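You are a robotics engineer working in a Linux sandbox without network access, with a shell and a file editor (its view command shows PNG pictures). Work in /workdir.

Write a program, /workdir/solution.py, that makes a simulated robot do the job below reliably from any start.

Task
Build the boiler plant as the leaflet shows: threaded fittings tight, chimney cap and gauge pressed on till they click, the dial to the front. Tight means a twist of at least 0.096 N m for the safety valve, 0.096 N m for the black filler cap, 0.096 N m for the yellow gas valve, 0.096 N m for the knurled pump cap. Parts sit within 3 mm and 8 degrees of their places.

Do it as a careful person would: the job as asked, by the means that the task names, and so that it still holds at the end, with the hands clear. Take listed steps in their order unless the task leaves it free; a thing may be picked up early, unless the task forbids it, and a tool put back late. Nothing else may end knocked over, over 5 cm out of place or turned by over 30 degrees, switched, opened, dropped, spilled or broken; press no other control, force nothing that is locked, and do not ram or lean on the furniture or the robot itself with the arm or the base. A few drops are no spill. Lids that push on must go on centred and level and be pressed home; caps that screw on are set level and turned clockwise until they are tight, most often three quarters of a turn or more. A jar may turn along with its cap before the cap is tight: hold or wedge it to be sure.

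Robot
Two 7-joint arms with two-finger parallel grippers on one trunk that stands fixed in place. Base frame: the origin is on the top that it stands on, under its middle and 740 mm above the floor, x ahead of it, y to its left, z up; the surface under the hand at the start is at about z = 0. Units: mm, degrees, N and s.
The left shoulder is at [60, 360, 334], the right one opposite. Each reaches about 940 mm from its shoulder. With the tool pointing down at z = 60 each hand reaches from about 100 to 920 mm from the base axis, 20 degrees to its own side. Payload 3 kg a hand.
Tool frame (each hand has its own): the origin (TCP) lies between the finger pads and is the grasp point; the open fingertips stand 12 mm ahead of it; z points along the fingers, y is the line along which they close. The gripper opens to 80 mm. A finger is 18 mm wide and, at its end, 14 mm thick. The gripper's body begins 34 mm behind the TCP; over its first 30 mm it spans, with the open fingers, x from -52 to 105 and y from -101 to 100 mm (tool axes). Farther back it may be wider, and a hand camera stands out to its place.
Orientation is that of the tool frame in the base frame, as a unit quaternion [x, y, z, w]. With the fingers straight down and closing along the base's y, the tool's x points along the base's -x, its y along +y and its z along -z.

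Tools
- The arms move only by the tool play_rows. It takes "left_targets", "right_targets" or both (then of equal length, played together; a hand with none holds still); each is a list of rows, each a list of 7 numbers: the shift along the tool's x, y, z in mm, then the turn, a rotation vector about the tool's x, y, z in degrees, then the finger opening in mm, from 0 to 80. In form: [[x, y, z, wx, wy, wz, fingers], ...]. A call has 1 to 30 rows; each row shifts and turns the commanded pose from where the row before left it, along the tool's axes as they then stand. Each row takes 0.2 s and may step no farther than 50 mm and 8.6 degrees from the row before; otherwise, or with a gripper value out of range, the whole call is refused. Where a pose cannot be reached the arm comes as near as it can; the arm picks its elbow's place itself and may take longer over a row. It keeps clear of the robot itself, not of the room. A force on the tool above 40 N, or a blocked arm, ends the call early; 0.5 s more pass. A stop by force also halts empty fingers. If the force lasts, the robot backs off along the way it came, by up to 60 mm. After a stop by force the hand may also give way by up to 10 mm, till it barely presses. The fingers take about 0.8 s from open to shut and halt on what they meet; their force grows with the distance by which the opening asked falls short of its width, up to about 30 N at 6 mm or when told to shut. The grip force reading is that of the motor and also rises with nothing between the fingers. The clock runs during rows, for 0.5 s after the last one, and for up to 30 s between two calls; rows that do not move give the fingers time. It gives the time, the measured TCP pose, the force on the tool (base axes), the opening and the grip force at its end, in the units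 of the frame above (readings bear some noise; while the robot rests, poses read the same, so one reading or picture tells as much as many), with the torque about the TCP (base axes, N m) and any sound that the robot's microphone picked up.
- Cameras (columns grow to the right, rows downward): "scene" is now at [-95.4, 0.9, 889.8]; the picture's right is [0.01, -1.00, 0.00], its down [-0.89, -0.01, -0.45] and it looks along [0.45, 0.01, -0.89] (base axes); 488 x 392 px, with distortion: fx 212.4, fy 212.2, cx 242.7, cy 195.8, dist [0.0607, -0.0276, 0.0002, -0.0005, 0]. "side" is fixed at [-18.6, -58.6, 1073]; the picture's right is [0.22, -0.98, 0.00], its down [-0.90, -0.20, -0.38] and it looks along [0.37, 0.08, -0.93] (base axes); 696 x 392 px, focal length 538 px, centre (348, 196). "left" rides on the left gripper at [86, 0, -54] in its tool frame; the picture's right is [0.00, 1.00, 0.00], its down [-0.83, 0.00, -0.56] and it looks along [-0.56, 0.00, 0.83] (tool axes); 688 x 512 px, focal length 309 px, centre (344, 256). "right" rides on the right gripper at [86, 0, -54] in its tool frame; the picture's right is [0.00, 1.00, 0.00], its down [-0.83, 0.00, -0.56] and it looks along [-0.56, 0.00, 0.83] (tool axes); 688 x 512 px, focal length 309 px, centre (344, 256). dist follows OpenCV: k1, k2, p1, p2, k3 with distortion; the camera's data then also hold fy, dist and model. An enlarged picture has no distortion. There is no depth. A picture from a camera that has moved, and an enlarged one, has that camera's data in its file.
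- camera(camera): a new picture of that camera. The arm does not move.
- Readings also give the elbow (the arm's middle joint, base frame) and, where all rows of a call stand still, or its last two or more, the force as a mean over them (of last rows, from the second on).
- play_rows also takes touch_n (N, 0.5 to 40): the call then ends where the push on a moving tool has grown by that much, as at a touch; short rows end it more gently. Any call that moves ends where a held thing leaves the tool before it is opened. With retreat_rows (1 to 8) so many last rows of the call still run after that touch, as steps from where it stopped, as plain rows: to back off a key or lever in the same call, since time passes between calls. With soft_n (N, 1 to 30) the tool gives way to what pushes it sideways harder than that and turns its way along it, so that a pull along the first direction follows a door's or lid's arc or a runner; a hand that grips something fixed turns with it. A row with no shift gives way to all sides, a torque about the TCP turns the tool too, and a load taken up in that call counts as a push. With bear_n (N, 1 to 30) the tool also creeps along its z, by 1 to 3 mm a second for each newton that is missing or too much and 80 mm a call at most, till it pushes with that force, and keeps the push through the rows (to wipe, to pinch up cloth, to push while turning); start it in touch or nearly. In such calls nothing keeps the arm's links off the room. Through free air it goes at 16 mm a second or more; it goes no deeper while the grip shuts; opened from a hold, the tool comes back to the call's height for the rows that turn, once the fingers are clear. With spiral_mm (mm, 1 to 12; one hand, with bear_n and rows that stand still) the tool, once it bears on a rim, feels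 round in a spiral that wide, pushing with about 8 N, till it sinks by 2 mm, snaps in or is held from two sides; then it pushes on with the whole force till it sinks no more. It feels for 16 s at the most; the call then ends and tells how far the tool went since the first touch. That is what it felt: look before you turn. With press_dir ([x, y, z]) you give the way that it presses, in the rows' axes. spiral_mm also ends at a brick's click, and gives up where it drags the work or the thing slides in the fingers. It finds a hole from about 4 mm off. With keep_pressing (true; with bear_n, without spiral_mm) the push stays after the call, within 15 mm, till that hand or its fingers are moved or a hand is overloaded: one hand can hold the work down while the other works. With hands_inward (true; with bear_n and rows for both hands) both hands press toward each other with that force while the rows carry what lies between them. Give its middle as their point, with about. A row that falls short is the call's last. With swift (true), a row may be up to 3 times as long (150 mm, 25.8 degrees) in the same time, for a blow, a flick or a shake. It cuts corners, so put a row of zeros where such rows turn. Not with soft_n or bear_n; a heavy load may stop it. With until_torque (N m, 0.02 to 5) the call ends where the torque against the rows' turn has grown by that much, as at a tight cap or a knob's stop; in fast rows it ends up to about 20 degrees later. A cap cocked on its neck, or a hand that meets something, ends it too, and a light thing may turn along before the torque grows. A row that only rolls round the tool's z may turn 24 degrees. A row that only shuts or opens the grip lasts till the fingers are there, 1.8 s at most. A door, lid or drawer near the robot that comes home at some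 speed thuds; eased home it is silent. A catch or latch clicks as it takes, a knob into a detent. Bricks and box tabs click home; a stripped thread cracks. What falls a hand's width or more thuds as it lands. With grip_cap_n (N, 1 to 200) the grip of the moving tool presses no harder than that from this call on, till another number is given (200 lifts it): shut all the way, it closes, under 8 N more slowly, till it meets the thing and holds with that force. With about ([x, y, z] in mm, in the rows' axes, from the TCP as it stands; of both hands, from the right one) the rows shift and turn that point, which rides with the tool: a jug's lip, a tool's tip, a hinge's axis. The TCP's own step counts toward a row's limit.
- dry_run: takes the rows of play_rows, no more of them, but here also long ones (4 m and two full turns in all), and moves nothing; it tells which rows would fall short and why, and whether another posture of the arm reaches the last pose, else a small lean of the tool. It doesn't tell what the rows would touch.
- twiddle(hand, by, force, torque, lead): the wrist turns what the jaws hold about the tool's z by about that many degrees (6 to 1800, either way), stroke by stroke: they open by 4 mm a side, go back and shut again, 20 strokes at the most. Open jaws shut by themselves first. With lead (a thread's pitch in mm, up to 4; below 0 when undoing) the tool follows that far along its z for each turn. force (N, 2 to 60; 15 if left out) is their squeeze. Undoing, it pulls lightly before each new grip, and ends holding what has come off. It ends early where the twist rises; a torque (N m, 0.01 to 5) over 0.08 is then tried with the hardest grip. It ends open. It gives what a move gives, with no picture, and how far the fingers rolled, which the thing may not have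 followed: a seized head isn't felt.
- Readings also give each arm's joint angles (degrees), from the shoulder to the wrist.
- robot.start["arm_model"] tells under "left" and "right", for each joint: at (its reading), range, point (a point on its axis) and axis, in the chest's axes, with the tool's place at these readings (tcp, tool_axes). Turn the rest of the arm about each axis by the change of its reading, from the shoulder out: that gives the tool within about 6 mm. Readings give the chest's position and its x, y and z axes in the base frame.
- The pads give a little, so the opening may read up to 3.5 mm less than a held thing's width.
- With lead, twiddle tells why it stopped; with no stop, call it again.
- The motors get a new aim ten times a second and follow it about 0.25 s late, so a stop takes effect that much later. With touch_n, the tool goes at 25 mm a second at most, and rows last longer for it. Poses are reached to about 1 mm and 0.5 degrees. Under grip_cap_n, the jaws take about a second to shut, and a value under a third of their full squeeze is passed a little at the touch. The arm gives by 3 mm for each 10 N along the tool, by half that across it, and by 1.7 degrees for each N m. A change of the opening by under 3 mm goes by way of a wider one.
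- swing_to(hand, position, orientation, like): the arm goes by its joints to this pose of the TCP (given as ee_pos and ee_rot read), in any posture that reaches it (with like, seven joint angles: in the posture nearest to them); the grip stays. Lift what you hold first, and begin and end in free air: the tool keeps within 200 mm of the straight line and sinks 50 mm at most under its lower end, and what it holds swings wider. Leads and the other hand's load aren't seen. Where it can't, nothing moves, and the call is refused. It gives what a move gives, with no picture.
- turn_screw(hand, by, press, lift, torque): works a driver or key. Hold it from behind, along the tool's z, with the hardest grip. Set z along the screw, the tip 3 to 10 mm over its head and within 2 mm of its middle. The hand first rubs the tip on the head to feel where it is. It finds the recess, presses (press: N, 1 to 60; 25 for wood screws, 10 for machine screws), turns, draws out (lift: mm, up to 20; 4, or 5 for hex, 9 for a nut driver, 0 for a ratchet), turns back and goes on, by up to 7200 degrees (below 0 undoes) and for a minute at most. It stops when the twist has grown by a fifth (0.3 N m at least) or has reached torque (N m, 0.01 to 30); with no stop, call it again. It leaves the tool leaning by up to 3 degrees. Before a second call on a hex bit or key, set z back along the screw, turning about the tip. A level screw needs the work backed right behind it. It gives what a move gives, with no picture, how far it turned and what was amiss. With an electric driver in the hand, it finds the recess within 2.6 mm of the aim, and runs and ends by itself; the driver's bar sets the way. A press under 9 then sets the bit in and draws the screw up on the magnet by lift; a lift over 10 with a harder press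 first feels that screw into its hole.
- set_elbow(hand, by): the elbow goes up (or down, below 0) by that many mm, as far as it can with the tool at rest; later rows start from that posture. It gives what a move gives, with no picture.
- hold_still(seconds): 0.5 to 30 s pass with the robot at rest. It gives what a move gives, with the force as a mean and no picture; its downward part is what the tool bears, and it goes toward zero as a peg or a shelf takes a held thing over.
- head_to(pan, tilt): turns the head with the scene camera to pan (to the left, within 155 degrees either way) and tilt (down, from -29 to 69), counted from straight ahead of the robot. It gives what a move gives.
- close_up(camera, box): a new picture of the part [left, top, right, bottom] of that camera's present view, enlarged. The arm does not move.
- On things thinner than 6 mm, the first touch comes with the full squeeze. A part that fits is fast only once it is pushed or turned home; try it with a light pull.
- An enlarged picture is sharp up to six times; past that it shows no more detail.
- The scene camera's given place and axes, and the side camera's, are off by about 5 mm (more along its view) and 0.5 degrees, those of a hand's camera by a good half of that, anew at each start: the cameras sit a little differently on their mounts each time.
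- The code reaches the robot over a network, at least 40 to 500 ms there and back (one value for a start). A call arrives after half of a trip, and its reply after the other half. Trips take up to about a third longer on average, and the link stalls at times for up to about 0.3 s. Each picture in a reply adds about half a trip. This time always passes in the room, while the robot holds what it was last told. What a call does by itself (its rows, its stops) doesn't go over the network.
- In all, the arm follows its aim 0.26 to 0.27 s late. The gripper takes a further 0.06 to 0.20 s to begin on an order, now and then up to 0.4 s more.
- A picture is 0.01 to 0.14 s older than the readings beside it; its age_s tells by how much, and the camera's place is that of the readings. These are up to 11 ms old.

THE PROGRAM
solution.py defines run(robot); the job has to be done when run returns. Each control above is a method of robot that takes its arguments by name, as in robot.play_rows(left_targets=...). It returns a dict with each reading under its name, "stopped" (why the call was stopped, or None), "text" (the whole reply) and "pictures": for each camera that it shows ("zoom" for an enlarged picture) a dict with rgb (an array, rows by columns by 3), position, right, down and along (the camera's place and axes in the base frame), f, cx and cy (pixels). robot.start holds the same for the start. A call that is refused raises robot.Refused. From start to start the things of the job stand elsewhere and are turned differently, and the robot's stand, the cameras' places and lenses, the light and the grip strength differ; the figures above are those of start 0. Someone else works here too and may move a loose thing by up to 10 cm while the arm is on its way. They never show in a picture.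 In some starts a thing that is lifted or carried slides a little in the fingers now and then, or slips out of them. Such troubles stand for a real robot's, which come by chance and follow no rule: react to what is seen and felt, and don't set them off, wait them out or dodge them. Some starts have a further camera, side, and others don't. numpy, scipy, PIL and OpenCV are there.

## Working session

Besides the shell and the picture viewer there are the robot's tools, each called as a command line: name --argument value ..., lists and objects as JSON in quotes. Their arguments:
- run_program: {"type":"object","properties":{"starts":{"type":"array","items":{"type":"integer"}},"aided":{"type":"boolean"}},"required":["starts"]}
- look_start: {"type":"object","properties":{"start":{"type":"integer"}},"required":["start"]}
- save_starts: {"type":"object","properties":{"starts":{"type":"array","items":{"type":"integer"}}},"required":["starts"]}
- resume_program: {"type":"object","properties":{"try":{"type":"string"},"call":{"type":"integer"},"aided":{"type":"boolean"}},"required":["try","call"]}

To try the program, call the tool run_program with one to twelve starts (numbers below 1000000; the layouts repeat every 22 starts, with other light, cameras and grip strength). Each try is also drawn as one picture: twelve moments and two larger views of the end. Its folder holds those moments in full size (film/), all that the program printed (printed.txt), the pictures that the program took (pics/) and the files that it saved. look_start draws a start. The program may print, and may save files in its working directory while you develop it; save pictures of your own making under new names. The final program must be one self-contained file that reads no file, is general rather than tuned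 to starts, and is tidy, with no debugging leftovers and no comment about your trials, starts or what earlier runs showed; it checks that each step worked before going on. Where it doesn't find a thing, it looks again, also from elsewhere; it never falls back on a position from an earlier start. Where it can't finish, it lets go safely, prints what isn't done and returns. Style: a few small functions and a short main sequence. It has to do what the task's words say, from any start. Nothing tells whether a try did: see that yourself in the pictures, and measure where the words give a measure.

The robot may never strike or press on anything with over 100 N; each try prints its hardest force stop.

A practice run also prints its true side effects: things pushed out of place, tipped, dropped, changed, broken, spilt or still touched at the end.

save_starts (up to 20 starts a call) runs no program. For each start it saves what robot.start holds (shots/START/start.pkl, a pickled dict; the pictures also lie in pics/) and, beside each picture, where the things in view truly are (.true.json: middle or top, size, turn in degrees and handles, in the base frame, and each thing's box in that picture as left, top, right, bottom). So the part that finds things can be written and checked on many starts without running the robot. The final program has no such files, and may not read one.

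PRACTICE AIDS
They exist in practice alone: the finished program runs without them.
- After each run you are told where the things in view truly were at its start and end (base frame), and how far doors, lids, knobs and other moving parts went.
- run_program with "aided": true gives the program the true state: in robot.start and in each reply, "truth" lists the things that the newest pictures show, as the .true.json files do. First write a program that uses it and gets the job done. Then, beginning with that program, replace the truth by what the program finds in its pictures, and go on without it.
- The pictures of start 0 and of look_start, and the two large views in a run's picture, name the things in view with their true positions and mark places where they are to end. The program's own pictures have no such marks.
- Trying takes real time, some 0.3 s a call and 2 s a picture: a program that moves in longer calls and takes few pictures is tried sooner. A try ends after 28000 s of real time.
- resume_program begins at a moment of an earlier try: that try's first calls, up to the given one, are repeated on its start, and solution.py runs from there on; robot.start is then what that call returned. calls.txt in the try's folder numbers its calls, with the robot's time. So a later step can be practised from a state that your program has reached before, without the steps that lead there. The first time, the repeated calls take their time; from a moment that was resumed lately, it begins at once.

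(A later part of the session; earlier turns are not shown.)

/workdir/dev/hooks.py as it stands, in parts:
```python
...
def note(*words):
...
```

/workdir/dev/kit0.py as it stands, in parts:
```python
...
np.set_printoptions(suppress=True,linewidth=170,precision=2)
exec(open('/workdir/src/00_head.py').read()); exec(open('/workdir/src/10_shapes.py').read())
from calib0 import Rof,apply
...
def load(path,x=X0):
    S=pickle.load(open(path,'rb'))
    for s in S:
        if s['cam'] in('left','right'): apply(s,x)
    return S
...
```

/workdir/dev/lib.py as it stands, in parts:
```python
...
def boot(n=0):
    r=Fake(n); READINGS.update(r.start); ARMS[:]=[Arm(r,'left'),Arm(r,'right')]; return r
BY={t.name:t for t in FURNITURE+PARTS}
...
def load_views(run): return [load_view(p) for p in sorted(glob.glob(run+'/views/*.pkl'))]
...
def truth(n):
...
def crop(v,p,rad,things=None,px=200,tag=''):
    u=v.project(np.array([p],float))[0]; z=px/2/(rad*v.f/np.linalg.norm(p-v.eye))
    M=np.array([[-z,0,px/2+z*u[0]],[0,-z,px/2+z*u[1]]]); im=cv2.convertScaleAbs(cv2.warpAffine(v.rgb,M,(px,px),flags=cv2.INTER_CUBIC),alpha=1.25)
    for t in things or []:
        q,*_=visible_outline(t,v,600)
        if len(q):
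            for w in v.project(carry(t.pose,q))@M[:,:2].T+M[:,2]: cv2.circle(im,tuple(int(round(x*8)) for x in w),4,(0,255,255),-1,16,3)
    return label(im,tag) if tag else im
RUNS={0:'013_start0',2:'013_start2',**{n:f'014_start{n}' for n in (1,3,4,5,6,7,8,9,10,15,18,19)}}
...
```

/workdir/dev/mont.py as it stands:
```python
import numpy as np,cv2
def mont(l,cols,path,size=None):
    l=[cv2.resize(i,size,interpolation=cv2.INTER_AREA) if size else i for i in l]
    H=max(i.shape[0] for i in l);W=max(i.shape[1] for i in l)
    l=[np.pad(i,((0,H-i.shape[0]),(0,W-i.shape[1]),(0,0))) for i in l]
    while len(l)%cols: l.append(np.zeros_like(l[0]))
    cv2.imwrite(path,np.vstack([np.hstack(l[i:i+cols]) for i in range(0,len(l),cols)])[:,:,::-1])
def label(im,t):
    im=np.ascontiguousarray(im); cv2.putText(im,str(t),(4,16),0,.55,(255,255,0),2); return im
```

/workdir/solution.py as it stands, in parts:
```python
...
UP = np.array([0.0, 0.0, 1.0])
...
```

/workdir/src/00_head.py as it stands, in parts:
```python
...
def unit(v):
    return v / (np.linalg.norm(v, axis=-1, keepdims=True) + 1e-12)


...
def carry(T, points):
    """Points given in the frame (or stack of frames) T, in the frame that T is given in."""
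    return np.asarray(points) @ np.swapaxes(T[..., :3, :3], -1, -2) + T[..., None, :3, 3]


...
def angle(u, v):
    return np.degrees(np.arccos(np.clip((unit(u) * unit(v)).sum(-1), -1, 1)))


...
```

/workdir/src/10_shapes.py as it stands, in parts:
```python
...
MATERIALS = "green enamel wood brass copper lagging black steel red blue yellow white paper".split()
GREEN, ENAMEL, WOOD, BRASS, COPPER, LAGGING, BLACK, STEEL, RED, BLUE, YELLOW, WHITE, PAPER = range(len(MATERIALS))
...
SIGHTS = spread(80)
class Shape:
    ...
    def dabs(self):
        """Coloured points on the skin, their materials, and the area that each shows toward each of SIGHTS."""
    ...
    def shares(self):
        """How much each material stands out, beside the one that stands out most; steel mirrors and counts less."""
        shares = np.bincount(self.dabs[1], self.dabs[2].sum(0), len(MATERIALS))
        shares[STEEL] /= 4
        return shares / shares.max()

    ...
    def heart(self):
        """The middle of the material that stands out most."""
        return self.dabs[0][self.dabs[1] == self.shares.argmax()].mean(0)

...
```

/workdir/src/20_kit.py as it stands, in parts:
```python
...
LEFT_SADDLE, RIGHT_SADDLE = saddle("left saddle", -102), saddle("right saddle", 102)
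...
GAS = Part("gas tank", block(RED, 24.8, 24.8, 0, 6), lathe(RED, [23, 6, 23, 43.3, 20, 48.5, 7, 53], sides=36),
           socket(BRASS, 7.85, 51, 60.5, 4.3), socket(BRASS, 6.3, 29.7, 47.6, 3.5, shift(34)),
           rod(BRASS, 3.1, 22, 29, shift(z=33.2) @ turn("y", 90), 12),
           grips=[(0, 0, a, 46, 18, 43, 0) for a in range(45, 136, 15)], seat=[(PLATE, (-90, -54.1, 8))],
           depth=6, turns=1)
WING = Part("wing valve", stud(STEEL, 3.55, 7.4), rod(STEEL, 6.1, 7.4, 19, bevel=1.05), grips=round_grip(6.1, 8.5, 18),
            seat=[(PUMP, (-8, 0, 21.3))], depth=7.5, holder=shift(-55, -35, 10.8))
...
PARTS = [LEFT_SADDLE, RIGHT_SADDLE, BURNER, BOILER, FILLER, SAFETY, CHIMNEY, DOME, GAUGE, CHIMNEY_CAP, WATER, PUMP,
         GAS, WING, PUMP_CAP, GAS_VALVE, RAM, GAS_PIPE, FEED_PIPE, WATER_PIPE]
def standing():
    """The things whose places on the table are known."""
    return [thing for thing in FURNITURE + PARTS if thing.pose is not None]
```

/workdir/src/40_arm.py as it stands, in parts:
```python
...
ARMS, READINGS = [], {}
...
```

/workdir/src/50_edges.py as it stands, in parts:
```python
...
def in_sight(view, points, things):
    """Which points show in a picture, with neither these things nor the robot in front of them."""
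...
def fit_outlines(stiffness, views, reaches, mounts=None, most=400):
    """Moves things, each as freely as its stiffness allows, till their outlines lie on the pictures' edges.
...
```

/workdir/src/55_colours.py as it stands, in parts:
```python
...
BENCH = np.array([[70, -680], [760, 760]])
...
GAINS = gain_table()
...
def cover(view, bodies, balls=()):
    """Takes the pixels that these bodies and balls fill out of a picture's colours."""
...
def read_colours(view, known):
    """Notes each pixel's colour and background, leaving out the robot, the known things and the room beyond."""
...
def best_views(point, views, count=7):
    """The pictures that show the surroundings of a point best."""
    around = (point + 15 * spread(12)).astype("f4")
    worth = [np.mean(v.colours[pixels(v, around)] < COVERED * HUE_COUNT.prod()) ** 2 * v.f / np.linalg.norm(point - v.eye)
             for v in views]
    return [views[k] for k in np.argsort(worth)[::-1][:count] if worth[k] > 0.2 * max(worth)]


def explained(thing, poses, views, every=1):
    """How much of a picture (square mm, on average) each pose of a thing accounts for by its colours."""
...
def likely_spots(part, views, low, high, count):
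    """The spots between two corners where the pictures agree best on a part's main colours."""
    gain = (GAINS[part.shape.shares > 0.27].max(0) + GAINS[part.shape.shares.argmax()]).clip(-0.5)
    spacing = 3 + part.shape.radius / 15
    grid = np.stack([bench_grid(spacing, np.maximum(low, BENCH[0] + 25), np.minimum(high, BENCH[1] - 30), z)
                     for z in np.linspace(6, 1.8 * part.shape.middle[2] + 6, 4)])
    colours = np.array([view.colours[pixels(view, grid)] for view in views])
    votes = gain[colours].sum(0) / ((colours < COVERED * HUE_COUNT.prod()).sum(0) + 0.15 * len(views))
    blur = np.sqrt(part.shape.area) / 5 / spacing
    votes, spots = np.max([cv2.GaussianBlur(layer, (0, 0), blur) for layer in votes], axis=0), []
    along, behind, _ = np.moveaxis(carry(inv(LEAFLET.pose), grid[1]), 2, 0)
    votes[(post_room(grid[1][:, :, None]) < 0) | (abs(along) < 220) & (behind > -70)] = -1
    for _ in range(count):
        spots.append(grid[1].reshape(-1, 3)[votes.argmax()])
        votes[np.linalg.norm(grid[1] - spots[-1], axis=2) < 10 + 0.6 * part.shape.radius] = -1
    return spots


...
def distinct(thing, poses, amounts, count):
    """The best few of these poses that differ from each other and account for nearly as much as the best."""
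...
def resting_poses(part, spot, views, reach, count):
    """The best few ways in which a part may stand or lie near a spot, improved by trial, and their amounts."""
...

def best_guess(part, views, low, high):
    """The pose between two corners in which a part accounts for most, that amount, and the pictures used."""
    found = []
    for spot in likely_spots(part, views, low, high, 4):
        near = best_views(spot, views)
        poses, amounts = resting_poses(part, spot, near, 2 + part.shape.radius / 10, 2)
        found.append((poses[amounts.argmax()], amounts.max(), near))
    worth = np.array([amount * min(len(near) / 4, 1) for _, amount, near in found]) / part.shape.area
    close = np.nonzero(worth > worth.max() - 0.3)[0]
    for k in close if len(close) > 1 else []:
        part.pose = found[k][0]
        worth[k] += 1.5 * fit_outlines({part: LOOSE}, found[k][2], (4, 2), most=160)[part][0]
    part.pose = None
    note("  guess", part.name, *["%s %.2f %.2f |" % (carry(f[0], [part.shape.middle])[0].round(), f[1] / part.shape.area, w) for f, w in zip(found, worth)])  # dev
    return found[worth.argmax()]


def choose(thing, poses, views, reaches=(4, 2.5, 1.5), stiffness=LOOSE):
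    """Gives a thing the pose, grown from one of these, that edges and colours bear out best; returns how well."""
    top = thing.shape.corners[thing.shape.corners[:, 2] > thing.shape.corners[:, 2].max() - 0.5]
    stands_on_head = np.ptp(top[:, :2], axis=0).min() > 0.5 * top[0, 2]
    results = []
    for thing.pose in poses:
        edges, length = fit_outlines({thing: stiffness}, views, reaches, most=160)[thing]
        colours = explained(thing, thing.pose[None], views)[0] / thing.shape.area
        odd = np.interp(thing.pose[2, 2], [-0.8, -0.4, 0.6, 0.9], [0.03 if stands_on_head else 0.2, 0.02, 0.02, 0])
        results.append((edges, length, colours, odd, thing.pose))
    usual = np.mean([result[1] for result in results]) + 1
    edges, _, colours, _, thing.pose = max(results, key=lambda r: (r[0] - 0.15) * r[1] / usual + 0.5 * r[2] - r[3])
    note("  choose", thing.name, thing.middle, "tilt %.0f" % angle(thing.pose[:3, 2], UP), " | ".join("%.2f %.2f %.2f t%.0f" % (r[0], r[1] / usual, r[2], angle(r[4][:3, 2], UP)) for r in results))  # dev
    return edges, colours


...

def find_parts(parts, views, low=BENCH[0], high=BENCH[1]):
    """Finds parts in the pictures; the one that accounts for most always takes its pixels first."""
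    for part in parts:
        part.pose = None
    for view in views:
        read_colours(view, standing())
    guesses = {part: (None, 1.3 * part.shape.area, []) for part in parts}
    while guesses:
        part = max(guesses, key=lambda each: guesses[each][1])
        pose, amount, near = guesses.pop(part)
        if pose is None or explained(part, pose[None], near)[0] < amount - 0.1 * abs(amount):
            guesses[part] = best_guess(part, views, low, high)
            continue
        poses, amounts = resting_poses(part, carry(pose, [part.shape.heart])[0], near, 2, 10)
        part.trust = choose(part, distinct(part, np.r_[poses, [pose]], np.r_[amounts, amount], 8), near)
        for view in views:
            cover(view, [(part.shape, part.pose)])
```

```bash
cd /workdir; export OMP_NUM_THREADS=1 OPENBLAS_NUM_THREADS=1; python3 - <<'E'
import re
p='src/10_shapes.py'; s=open(p).read()
s=s.replace('''        """How much each material stands out, beside the one that stands out most; steel mirrors and counts less."""
        shares = np.bincount(self.dabs[1], self.dabs[2].sum(0), len(MATERIALS))
        shares[STEEL] /= 4
''','''        """How much each material stands out, beside the one that stands out most; rare colours count more."""
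        shares = np.bincount(self.dabs[1], self.dabs[2].sum(0), len(MATERIALS))
        shares[[STEEL, BLUE, YELLOW, WHITE]] *= [0.25, 3, 3, 4]
''')
open(p,'w').write(s)
p='src/55_colours.py'; s=open(p).read()
s=s.replace('''    gain = (GAINS[part.shape.shares > 0.27].max(0) + GAINS[part.shape.shares.argmax()]).clip(-0.5)
''','''    gain = (0.5 * GAINS[part.shape.shares > 0.2].max(0) + GAINS[part.shape.shares.argmax()].clip(-0.25)).clip(-0.4)
''')
open(p,'w').write(s)
E
python3 - <<'E'
exec(open('/workdir/dev/lib.py').read())
for p in PARTS: print(p.name, int(p.shape.area), p.shape.heart.round(), {MATERIALS[k]:round(float(v),2) for k,v in enumerate(p.shape.shares) if v>0})
E
(python3 dev/p4.py 0 1 2 3 4 5 6 > tmp/o1.txt 2>&1 & python3 dev/p4.py 7 8 9 10 15 18 19 > tmp/o2.txt 2>&1; wait); cat tmp/o1.txt tmp/o2.txt | cut -c1-3,100- | head -0;  cat tmp/o1.txt tmp/o2.txt | awk 'NR%2==1{printf "%s:",$1} NR%2==0{print}'
```

```text
left saddle 1949 [-0. -1. 17.] {'black': 1.0, 'steel': 0.01}
right saddle 1949 [-0. -1. 17.] {'black': 1.0, 'steel': 0.01}
burner 4314 [-12.  -7.  10.] {'brass': 1.0, 'white': 0.91}
boiler 11130 [ 1.  1. 27.] {'brass': 0.31, 'copper': 0.38, 'lagging': 1.0}
filler cap 334 [-0.  0. 14.] {'black': 1.0, 'steel': 0.04}
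safety valve 448 [-0.  0. 19.] {'brass': 1.0, 'steel': 0.01}
chimney 1295 [-0.  0. 30.] {'black': 1.0}
dome 911 [ 0. -0. 13.] {'brass': 1.0}
gauge 958 [-0.  1. 33.] {'brass': 1.0, 'white': 0.91}
chimney cap 564 [ 0. -0.  7.] {'copper': 1.0}
water tank 2046 [ 0.  0. 18.] {'brass': 0.01, 'blue': 1.0}
pump 3081 [ 1. -0. 18.] {'copper': 1.0}
gas tank 3040 [-0. -0. 20.] {'brass': 0.13, 'red': 1.0}
wing valve 185 [-0. -0. 11.] {'steel': 1.0}
pump cap 652 [-0.  0. 13.] {'brass': 1.0}
gas valve 483 [-0. -0. 26.] {'brass': 0.15, 'steel': 0.01, 'yellow': 1.0}
pump ram 490 [-0.  0. 39.] {'black': 1.0, 'steel': 0.26}
yellow pipe 781 [-0.  0. 36.] {'brass': 0.27, 'copper': 0.18, 'yellow': 1.0}
white pipe 882 [ 0.  0. 36.] {'brass': 0.15, 'copper': 0.1, 'white': 1.0}
blue pipe 696 [-0.  0. 36.] {'brass': 0.36, 'copper': 0.23, 'blue': 1.0}
0:  23.0s burner d36 t1/0 y157; 
1:  16.7s 
2:  16.3s 
3:  19.1s 
4:  23.2s 
5:  20.7s 
6:  22.9s 
7:  21.7s wing valve d741 t80/0 y754; 
8:  22.5s burner d36 t1/0 y156; wing valve d571 t85/0 y582; 
9:  22.4s 
10:  17.6s burner d35 t2/0 y155; wing valve d2 t8/0 y2; 
15:  16.7s burner d670 t87/0 y746; 
18:  21.1s gas tank d1219 t103/0 y1242; 
19:  18.9s right saddle d86 t90/13 y0; burner d36 t0/0 y157; chimney d77 t93/0 y106; 
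```

```bash
cd /workdir; export OMP_NUM_THREADS=1 OPENBLAS_NUM_THREADS=1; python3 - <<'E'
p='src/10_shapes.py'; s=open(p).read()
s=s.replace("self.dabs[2].sum(0), len(MATERIALS))","self.dabs[2][SIGHTS[:, 2] > 0].sum(0), len(MATERIALS))")
s=s.replace("[0.25, 3, 3, 4]","[0.25, 3, 3, 3]")
open(p,'w').write(s)
E
(python3 dev/p4.py 7 18 -v > tmp/o1.txt 2>&1 & python3 dev/p4.py 8 19 -v > tmp/o2.txt 2>&1; wait); grep -h -E "wing|^[0-9]|gas tank|saddle|chimney [^c]|burner" tmp/o1.txt tmp/o2.txt | cut -c1-230
python3 - <<'E'
exec(open('/workdir/dev/lib.py').read())
boot(0)
ims=[]
for n,t in ((7,WING),(8,WING),(18,GAS),(19,RIGHT_SADDLE),(19,LEFT_SADDLE)):
    V=load_views('/workdir/runs/'+RUNS[n]); tr=truth(n)[t]; p=np.array(tr['centre'],float); print(n,tr['name'],p,tr['tilt'])
    poses,m=pickle.load(open(f'data/found{n}.pkl','rb')); ARMS[0].mount,ARMS[1].mount=m
    vs=sorted([v for v in V if in_sight(v,p[None],[]).all()],key=lambda v:np.linalg.norm(v.eye-p))
    ims+=[crop(v,p,t.shape.radius*1.5+15,None,200,str(n)) for v in vs[:7]]+[np.zeros((200,200,3),'u1')]*(7-len(vs))
mont(ims,7,'tmp/a.png')
E
```

```text
7 4.4s [374. 351.] -168 0.58; [ 375. -249.] 12 0.42; [608.  52.] -90 0.38; [380.  51.] -90 0.49; [  70 -680  710  580]
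  guess burner [211. 489.  23.] 0.84 1.58 | [213. 488.  28.] 0.81 1.52 | [ 469. -373.   62.] -0.47 -0.47 | [697. 267.  65.] 0.07 0.05 |
  guess gas tank [140. 234.  28.] 0.53 1.17 | [142. 242.  33.] 0.52 0.72 | [124. 240.  19.] 0.50 0.72 | [150. 246.  29.] 0.27 0.43 |
  choose burner [211.58 488.54  24.84] tilt 1 0.49 0.96 0.87 t1 | 0.33 1.04 0.68 t0
  guess left saddle [427. 503.  17.] 0.62 0.82 | [132. 130.  19.] 0.56 1.02 | [276. 257.  35.] 0.08 0.08 | [427. 513.  18.] 0.48 0.66 |
  guess right saddle [124. 135.  10.] 0.56 0.83 | [424. 499.  17.] 0.76 1.56 | [266. 229.  19.] 0.08 0.08 | [420. 503.  29.] 0.64 1.36 |
  guess chimney [134. 138.  17.] 0.86 1.22 | [421. 500.  22.] 0.89 1.19 | [270. 242.  40.] 0.74 1.53 | [422. 501.  21.] 0.81 1.10 |
  choose gas tank [136.51 242.98  30.79] tilt 0 0.41 1.18 0.54 t0 | 0.48 1.13 0.59 t0 | 0.42 1.13 0.54 t0 | 0.13 0.72 0.50 t100 | 0.10 0.74 0.43 t83 | 0.10 0.76 0.42 t86 | 0.28 1.14 0.50 t0 | 0.41 1.18 0.45 t0
  choose right saddle [419.54 500.75  30.4 ] tilt 13 0.53 0.96 0.71 t167 | 0.48 1.19 0.66 t13 | 0.13 0.94 0.61 t106 | 0.13 0.93 0.50 t100 | 0.10 1.05 0.51 t55 | 0.11 0.93 0.51 t103 | 0.13 0.99 0.51 t92
  choose left saddle [134.61 137.8   23.42] tilt 1 0.54 1.09 0.66 t1 | 0.17 1.03 0.57 t95 | 0.40 1.08 0.66 t2 | 0.26 0.97 0.55 t82 | 0.18 0.91 0.49 t82 | 0.20 0.92 0.53 t84 | 0.13 1.00 0.49 t93
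  choose chimney [269.68 241.78  40.3 ] tilt 0 0.51 1.38 0.72 t0 | 0.49 0.62 0.65 t179
  guess wing valve [272. 511.   4.] 0.28 0.39 | [447. 361.   7.] 0.23 0.34 | [282. 460.   5.] 0.19 0.33 | [232. 448.   8.] 0.20 0.32 |
  choose wing valve [272.41 510.34   4.26] tilt 79 0.05 1.00 0.28 t81 | 0.08 0.92 0.26 t79 | 0.06 0.99 0.25 t92 | 0.06 1.13 0.25 t95 | 0.06 0.64 0.17 t92 | 0.07 1.32 0.18 t167
  21.7s wing valve d741 t79/0 y753; 
18 3.4s [373. 451.] 12 0.52; [ 375. -149.] 12 0.48; [607. 152.] -90 0.39; [330. 159.] 170 0.50; [  70 -680  705  690]
  guess burner [326. 482.  35.] 0.70 1.42 | [357. 503.  31.] 0.41 0.85 | [319. 283.  49.] -0.43 -0.43 | [671. -80.  39.] 0.02 0.02 |
  guess gas tank [  92. -592.   17.] 0.69 0.70 | [  94. -557.   34.] 0.68 0.69 | [ 143. -579.   14.] 0.70 0.70 | [  99. -633.   15.] 0.74 0.76 |
  choose burner [326.   481.6   33.99] tilt 1 0.47 0.98 0.69 t1 | 0.35 1.02 0.66 t3
  guess left saddle [250. 366.  32.] 0.90 1.54 | [138. 500.  22.] 0.68 1.47 | [246. 367.  31.] 0.84 1.48 | [256. 349.  25.] 0.61 0.87 |
  guess right saddle [250. 366.  32.] 0.91 1.56 | [138. 500.  22.] 0.67 1.47 | [249. 368.  33.] 0.91 1.57 | [256. 348.  26.] 0.62 0.88 |
  choose gas tank [  90.22 -620.44   16.4 ] tilt 104 0.04 0.85 0.77 t104 | 0.01 1.01 0.75 t82 | 0.01 1.04 0.75 t93 | 0.01 1.00 0.74 t88 | 0.04 0.83 0.73 t100 | 0.02 0.76 0.73 t100 | 0.02 0.98 0.71 t102 | 0.01 1.53 0.65 t3
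  choose right saddle [250.01 368.95  33.47] tilt 1 0.43 1.19 0.90 t1 | 0.47 0.93 0.88 t179 | 0.10 1.03 0.78 t101 | 0.10 0.98 0.75 t93 | 0.10 0.91 0.63 t78 | 0.17 0.95 0.50 t92
  guess left saddle [138. 500.  22.] 0.67 1.47 | [136. 501.  20.] 0.64 1.42 | [266. 343.  33.] 0.17 0.17 | [164. 427.  43.] 0.04 0.04 |
  guess chimney [140. 499.  14.] 0.85 1.20 | [140. 499.  15.] 0.90 1.25 | [268. 342.  40.] 0.41 0.41 | [160. 435.  47.] 0.08 0.08 |
  choose left saddle [140.04 499.13  23.35] tilt 0 0.53 1.01 0.65 t0 | 0.18 1.04 0.46 t58 | 0.16 0.94 0.45 t78
  guess chimney [268. 343.  39.] 0.41 1.09 | [ 255. -191.   42.] -0.38 -0.38 | [ 424. -250.   30.] -0.31 -0.31 | [519. 437.  12.] 0.40 0.29 |
  choose chimney [268.89 341.3   40.2 ] tilt 1 0.44 1.39 0.38 t1 | 0.45 0.61 0.35 t180
  guess wing valve [389.  -8.  15.] 0.41 0.66 | [429. 489.  18.] 0.53 0.36 | [292. 264.   4.] 0.14 0.14 | [432. 475.  17.] 0.45 0.54 |
  choose wing valve [385.51  -5.78   8.6 ] tilt 2 0.34 0.81 0.43 t2 | 0.24 1.10 0.38 t175 | 0.16 1.05 0.36 t97 | 0.16 1.03 0.37 t98 | 0.17 0.98 0.35 t92 | 0.16 1.01 0.35 t85 | 0.16 0.98 0.35 t90 | 0.16 1.04 0.37 t91
  21.9s gas tank d1252 t104/0 y1313; 
8 3.4s [375. 250.] -168 0.55; [ 376. -351.] 12 0.45; [609. -50.] -90 0.42; [380. -50.] -90 0.49; [  70 -680  710  480]
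  guess burner [329. 282.  36.] 0.67 1.44 | [330. 279.  34.] 0.65 1.44 | [355. 360.  71.] -0.16 -0.16 | [ 693. -259.   43.] 0.06 0.06 |
  guess gas tank [183. 182.  31.] 0.53 0.68 | [176. 186.  18.] 0.43 0.61 | [180. 187.  24.] 0.49 0.66 | [192. 180.  29.] 0.36 0.53 |
  choose burner [328.06 281.45  34.42] tilt 0 0.52 0.99 0.74 t0 | 0.42 1.01 0.58 t1
  guess left saddle [192. 370.  19.] 0.77 1.04 | [183. 256.  29.] 0.54 0.83 | [283. 129.  35.] 0.09 0.09 | [174. 256.  28.] 0.73 1.51 |
  guess right saddle [192. 370.  18.] 0.76 1.03 | [183. 256.  29.] 0.53 0.82 | [283. 129.  36.] 0.09 0.09 | [174. 256.  27.] 0.73 1.51 |
  guess chimney [199. 369.  16.] 0.98 1.31 | [175. 256.  19.] 0.83 1.05 | [199. 370.  17.] 0.95 1.15 | [284. 115.  40.] 0.56 0.56 |
  choose gas tank [183.63 185.29  35.28] tilt 9 0.47 1.14 0.69 t9 | 0.42 1.11 0.59 t9 | 0.29 1.16 0.55 t10 | 0.37 1.20 0.56 t9 | 0.15 0.69 0.58 t118 | 0.10 0.75 0.53 t84 | 0.39 1.19 0.52 t9 | 0.10 0.76 0.51 t85
  choose right saddle [175.24 255.04  28.19] tilt 10 0.51 1.13 0.67 t10 | 0.53 0.95 0.66 t170 | 0.08 0.97 0.47 t80 | 0.13 1.00 0.41 t62 | 0.25 0.94 0.39 t94
  guess left saddle [193. 370.  19.] 0.78 1.05 | [282. 128.  38.] 0.10 0.10 | [202. 378.  15.] 0.63 0.78 | [190. 362.  10.] 0.61 0.80 |
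  choose left saddle [199.54 369.69  27.5 ] tilt 9 0.50 0.91 0.87 t171 | 0.50 1.09 0.77 t9 | 0.18 1.00 0.69 t60 | 0.15 1.05 0.72 t108 | 0.09 1.04 0.68 t101 | 0.13 0.94 0.63 t86 | 0.08 0.98 0.56 t75
  guess chimney [284. 115.  39.] 0.55 0.55 | [ 265. -370.   35.] -0.18 -0.18 | [ 565. -396.   29.] -0.28 -0.28 | [519. 232.  12.] 0.22 0.16 |
  choose chimney [284.69 114.89  39.94] tilt 0 0.47 1.34 0.55 t0 | 0.52 0.66 0.47 t180
  guess wing valve [ 435. -180.   19.] 0.30 0.60 | [216. 354.   4.] 0.45 0.58 | [461. 273.  12.] 0.43 0.57 | [219. 357.  10.] 0.40 0.53 |
  choose wing valve [ 435.68 -180.69   17.53] tilt 2 0.37 0.84 0.31 t2 | 0.17 1.01 0.30 t80 | 0.21 0.99 0.27 t88 | 0.27 1.12 0.28 t179 | 0.20 1.02 0.28 t91 | 0.18 1.02 0.27 t91 | 0.15 1.04 0.29 t87 | 0.17 0.96 0.28 t94
19 4.2s [359. 256.] 10 0.53; [ 375. -351.] 12 0.43; [609. -50.] -90 0.41; [339. -80.] -0 0.47; [  70 -680  725  485]
  guess burner [314. 290.  34.] 0.69 0.69 | [327. 368.  74.] -0.18 -0.18 | [353. 262.  34.] 0.11 0.11 | [ 440. -114.   69.] -0.14 -0.14 |
  guess gas tank [222. 427.  32.] 0.55 1.24 | [230. 426.  21.] 0.38 0.54 | [224. 427.  32.] 0.31 0.70 | [223. 413.  28.] 0.23 0.23 |
  choose burner [313.74 289.09  34.29] tilt 0 0.47 1.00 0.74 t0
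  guess left saddle [323. 110.   8.] 0.56 0.66 | [179. 144.  23.] 0.75 1.45 | [236. 147.  39.] 0.19 0.19 | [318. 119.  14.] 0.56 0.71 |
  guess right saddle [321. 112.  10.] 0.60 0.75 | [179. 144.  23.] 0.75 1.45 | [250. 150.  42.] 0.18 0.18 | [318. 118.  14.] 0.58 0.74 |
  guess chimney [315. 109.  21.] 0.93 1.18 | [179. 143.  13.] 0.89 1.21 | [250. 152.  39.] 0.58 0.58 | [179. 142.  13.] 0.93 1.25 |
  choose gas tank [220.9  425.47  30.99] tilt 0 0.46 1.01 0.56 t0 | 0.36 1.10 0.48 t0 | 0.36 1.10 0.45 t0 | 0.36 1.08 0.43 t0 | 0.08 0.85 0.40 t71 | 0.09 0.84 0.35 t69
  choose right saddle [179.85 142.18  23.  ] tilt 0 0.46 1.10 0.69 t0 | 0.47 0.92 0.65 t180 | 0.20 0.98 0.53 t77 | 0.14 1.03 0.52 t99 | 0.14 1.05 0.53 t66 | 0.12 0.93 0.48 t90 | 0.12 0.99 0.46 t64
  guess left saddle [322. 110.   8.] 0.55 0.64 | [236. 148.  38.] 0.14 0.14 | [313. 120.  17.] 0.54 0.64 | [ 243. -345.   20.] -0.44 -0.44 |
  guess chimney [315. 111.  20.] 0.94 1.29 | [250. 151.  39.] 0.58 0.58 | [315. 110.  20.] 0.96 1.30 | [316. 105.  12.] 0.74 1.02 |
  choose chimney [312.65 110.77  21.72] tilt 79 0.20 1.01 0.94 t79 | 0.19 0.79 0.91 t100 | 0.08 1.20 0.60 t18
  guess left saddle [236. 149.  38.] 0.08 0.30 | [ 249. -355.   49.] -0.44 -0.44 | [320. 107.  22.] 0.07 0.26 | [494. 278.  31.] 0.14 0.28 |
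  guess wing valve [ 197. -301.   19.] 0.49 1.04 | [337. 118.   6.] 0.59 0.68 | [ 701. -261.   15.] 0.70 0.79 | [337. 111.   6.] 0.46 0.52 |
  guess left saddle [246. 154.  24.] -0.24 -0.24 | [ 246. -354.   51.] -0.39 -0.39 | [319. 107.  21.] 0.06 0.23 | [494. 276.  31.] 0.14 0.29 |
  choose left saddle [488.16 279.14  15.71] tilt 92 0.17 0.86 0.17 t172 | 0.11 1.19 0.14 t15 | 0.24 0.94 0.07 t92
  choose wing valve [ 197.7  -301.54   19.53] tilt 2 0.35 0.89 0.49 t2 | 0.20 0.91 0.41 t86 | 0.24 1.15 0.43 t178 | 0.19 1.07 0.40 t85 | 0.17 0.97 0.39 t90
  22.6s right saddle d245 t92/13 y0; chimney d77 t79/0 y106; 
7 wing valve [ 262. -230.   20.] 0
8 wing valve [ 435. -180.   18.] 0
18 red gas tank [338. 607.  31.] 0
19 boiler saddle [313. 108.  29.] 13
19 boiler saddle [179. 142.  23.] 0
```

View /workdir/tmp/a.png

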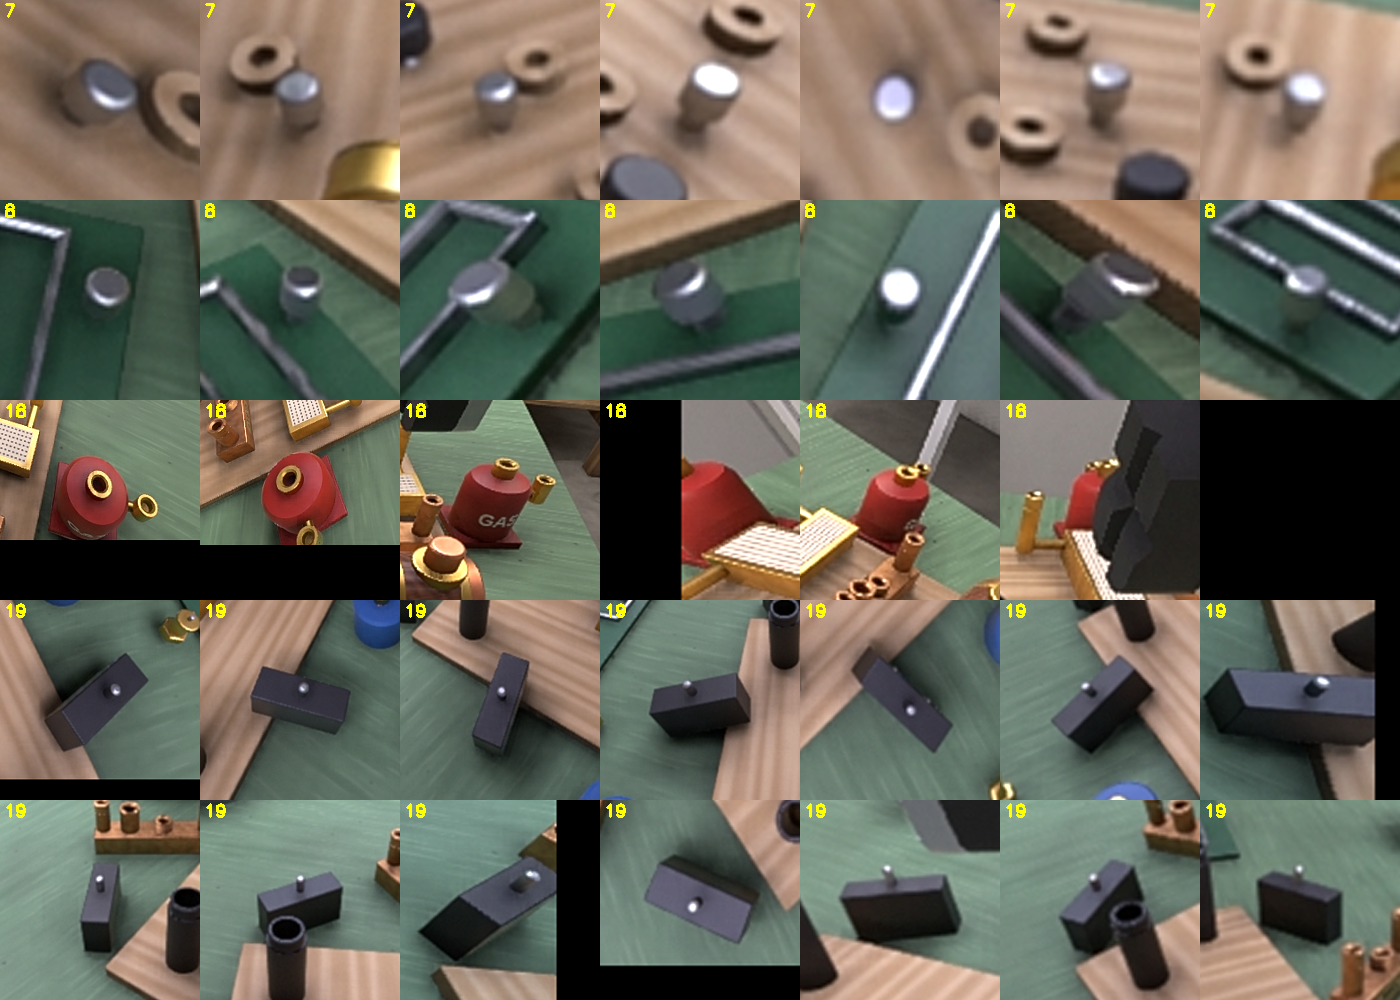

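```bash
cd /workdir; export OMP_NUM_THREADS=1 OPENBLAS_NUM_THREADS=1; python3 - <<'E'
p='src/55_colours.py'; s=open(p).read()
s=s.replace('''    votes, spots = np.max([cv2.GaussianBlur(layer, (0, 0), blur) for layer in votes], axis=0), []
''','''    votes, spots = np.max([cv2.GaussianBlur(layer, (0, 0), blur) for layer in votes], axis=0), []
    votes -= cv2.GaussianBlur(votes, (0, 0), 6 * blur).clip(0)
''')
a=s.index('def best_guess'); b=s.index('def choose')
s=s[:a]+'''def best_guess(part, views, low, high, effort):
    """The pose between two corners in which a part accounts for most, that amount, and the pictures used."""
    found = []
    for spot in likely_spots(part, views, low, high, 4 * effort):
        near = best_views(spot, views)
        poses, amounts = resting_poses(part, spot, near, 2 + effort * part.shape.radius / 10, 1 + effort)
        found += [(poses[k], amounts[k], near) for k in np.argsort(-amounts)[:effort]]
    worth = np.array([amount * min(len(near) / 4, 1) for _, amount, near in found]) / part.shape.area
    close = np.nonzero(worth > worth.max() - 0.3 * effort)[0]
    for k in close if len(close) > 1 else []:
        part.pose = found[k][0]
        worth[k] += 1.5 * effort * fit_outlines({part: LOOSE}, found[k][2], (4, 2), most=160)[part][0]
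    part.pose = None
    note("  guess", part.name, *["%s %.2f %.2f |" % (carry(f[0], [part.shape.middle])[0].round(), f[1] / part.shape.area, w) for f, w in zip(found, worth)])  # dev
    return found[worth.argmax()]


'''+s[b:]
a=s.index('def find_parts')
s=s[:a]+'''def settle_on(part, pose, views):
    """Tries all the ways in which a part may rest where this pose has it; tells whether the best is borne out."""
    poses, amounts = resting_poses(part, carry(pose, [part.shape.heart])[0], views, 2, 10)
    poses = distinct(part, np.r_[poses, [pose]], np.r_[amounts, explained(part, pose[None], views)], 8)
    part.trust = choose(part, poses, views)
    return part.trust[0] > 0.26 and part.trust[1] > 0.15


def find_parts(parts, views, low=BENCH[0], high=BENCH[1]):
    """Finds parts in the pictures. The one that accounts for most takes its pixels first; doubtful ones wait."""
    for part in parts:
        part.pose = None
    for view in views:
        read_colours(view, standing())
    for effort in (1, 2, 3):
        guesses = {part: (None, 1.3 * part.shape.area, []) for part in parts if part.pose is None}
        while guesses:
            part = max(guesses, key=lambda each: guesses[each][1])
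            pose, amount, near = guesses.pop(part)
            if pose is None or explained(part, pose[None], near)[0] < amount - 0.1 * abs(amount):
                guesses[part] = best_guess(part, views, low, high, effort)
            elif settle_on(part, pose, near) or effort == 3:
                for view in views:
                    cover(view, [(part.shape, part.pose)])
            else:
                part.pose = None
'''
open(p,'w').write(s)
E
(python3 dev/p4.py 0 1 2 3 4 5 6 -v > tmp/o1.txt 2>&1 & python3 dev/p4.py 7 8 9 10 15 18 19 -v > tmp/o2.txt 2>&1; wait); cat tmp/o1.txt tmp/o2.txt | grep -E "^[0-9]|^  [0-9]" | awk 'NR%2==1{printf "%s:",$1} NR%2==0{print}'; cat tmp/o1.txt tmp/o2.txt | grep -E "^[0-9]|choose" | awk '/^[0-9]/{n=$1; delete c} /choose/{k=$2" "$3; c[k]++; if(c[k]>1) print n, $0}' | cut -c1-130
```

```text
0:  21.5s 
1:  19.4s 
2:  18.0s 
3:  24.1s wing valve d3 t88/90 y0; 
4:  21.8s 
5:  22.5s 
6:  22.6s dome d2 t4/24 y0; 
7:  26.1s 
8:  25.4s 
9:  21.8s 
10:  21.7s wing valve d2 t5/0 y2; 
15:  20.8s 
18:  20.3s 
19:  24.6s 
0   choose gauge [ 302.86 -229.19   39.17] tilt 2 0.24 0.93 0.45 t2 | 0.10 1.06 0.34 t173
0   choose gauge [ 302.85 -229.11   39.14] tilt 2 0.24 0.93 0.45 t2 | 0.11 1.07 0.28 t177
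3   choose gauge [ 310.9  -283.41   39.14] tilt 2 0.25 0.93 0.41 t2 | 0.12 1.07 0.24 t177
3   choose wing valve [ 608.4  -411.01    0.85] tilt 74 0.15 0.99 0.68 t88 | 0.18 0.92 0.65 t74 | 0.13 1.03 0.62 t95 | 0.13 1.09 0
3   choose gauge [ 310.85 -283.43   39.18] tilt 2 0.24 1.00 0.40 t2
3   choose wing valve [ 605.19 -410.06    2.97] tilt 88 0.16 1.00 0.66 t88 | 0.15 1.07 0.65 t97 | 0.13 0.98 0.56 t86 | 0.13 1.04 0
5   choose gauge [ 304.57 -135.73   39.24] tilt 4 0.28 0.94 0.39 t4 | 0.12 1.14 0.36 t171 | 0.25 0.91 0.28 t5
5   choose chimney cap [ 269.27 -319.31   17.44] tilt 172 0.34 1.15 0.42 t172 | 0.20 0.98 0.27 t109 | 0.19 0.95 0.30 t83 | 0.20 0.
7   choose yellow pipe [ 611.99 -289.35    5.84] tilt 91 0.23 1.00 0.84 t91
7   choose wing valve [ 263.38 -229.11   19.  ] tilt 3 0.32 0.86 0.27 t3 | 0.23 1.16 0.21 t178 | 0.15 1.01 0.20 t93 | 0.16 0.96 0.
7   choose yellow pipe [ 612.   -289.37    5.8 ] tilt 91 0.23 1.00 0.83 t91
8   choose wing valve [ 435.73 -180.7    17.58] tilt 1 0.37 0.84 0.31 t1 | 0.21 0.98 0.28 t88 | 0.19 1.06 0.27 t93 | 0.17 1.01 0.2
9   choose right saddle [221.31 350.12  32.94] tilt 5 0.42 1.19 0.40 t5 | 0.22 0.95 0.39 t14 | 0.18 0.86 0.31 t8 | 0.11 0.93 0.38 
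9   choose safety valve [460.9  138.52  30.23] tilt 3 0.26 0.97 0.69 t3 | 0.14 1.03 0.57 t168
9   choose filler cap [ 256.06 -179.92   19.51] tilt 88 0.50 0.95 0.72 t88 | 0.34 0.78 0.67 t10 | 0.23 1.01 0.62 t82 | 0.47 1.00 0
9   choose pump ram [ 144.2  -140.31   23.74] tilt 0 0.64 1.00 0.21 t0
19   choose filler cap [ 248.01 -352.19   21.12] tilt 4 0.51 0.85 0.66 t4 | 0.31 1.07 0.57 t69 | 0.29 0.89 0.58 t84 | 0.28 1.02 0.
```

```bash
cd /workdir; export OMP_NUM_THREADS=1 OPENBLAS_NUM_THREADS=1; cat > dev/p6.py <<'E'
exec(open('/workdir/dev/lib.py').read())
boot(0); ims=[]
names=sys.argv[1].split(',')
for nm in names:
  for n in sorted(RUNS):
    V=load_views('/workdir/runs/'+RUNS[n]); poses,m=pickle.load(open(f'data/found{n}.pkl','rb')); ARMS[0].mount,ARMS[1].mount=m
    for k,p in poses.items(): BY[k].pose=p
    t=BY[nm]; p=t.middle
    vs=sorted([v for v in V if in_sight(v,p[None]+[[0,0,5],[9,9,0],[-9,-9,0]],[o for o in standing() if o is not t]).all()],key=lambda v:np.linalg.norm(v.eye-p)+200*unit(v.eye-p)[2])
    ims.append(crop(vs[0],p,t.shape.radius*1.15+3,[t],135,'%d t%.0f'%(n,angle(t.pose[:3,2],UP))))
mont(ims,14,'tmp/a.png')
E
python3 dev/p6.py "gauge,gas valve,pump cap,chimney cap,filler cap,dome,wing valve,safety valve"
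```

```text
(no output)
```

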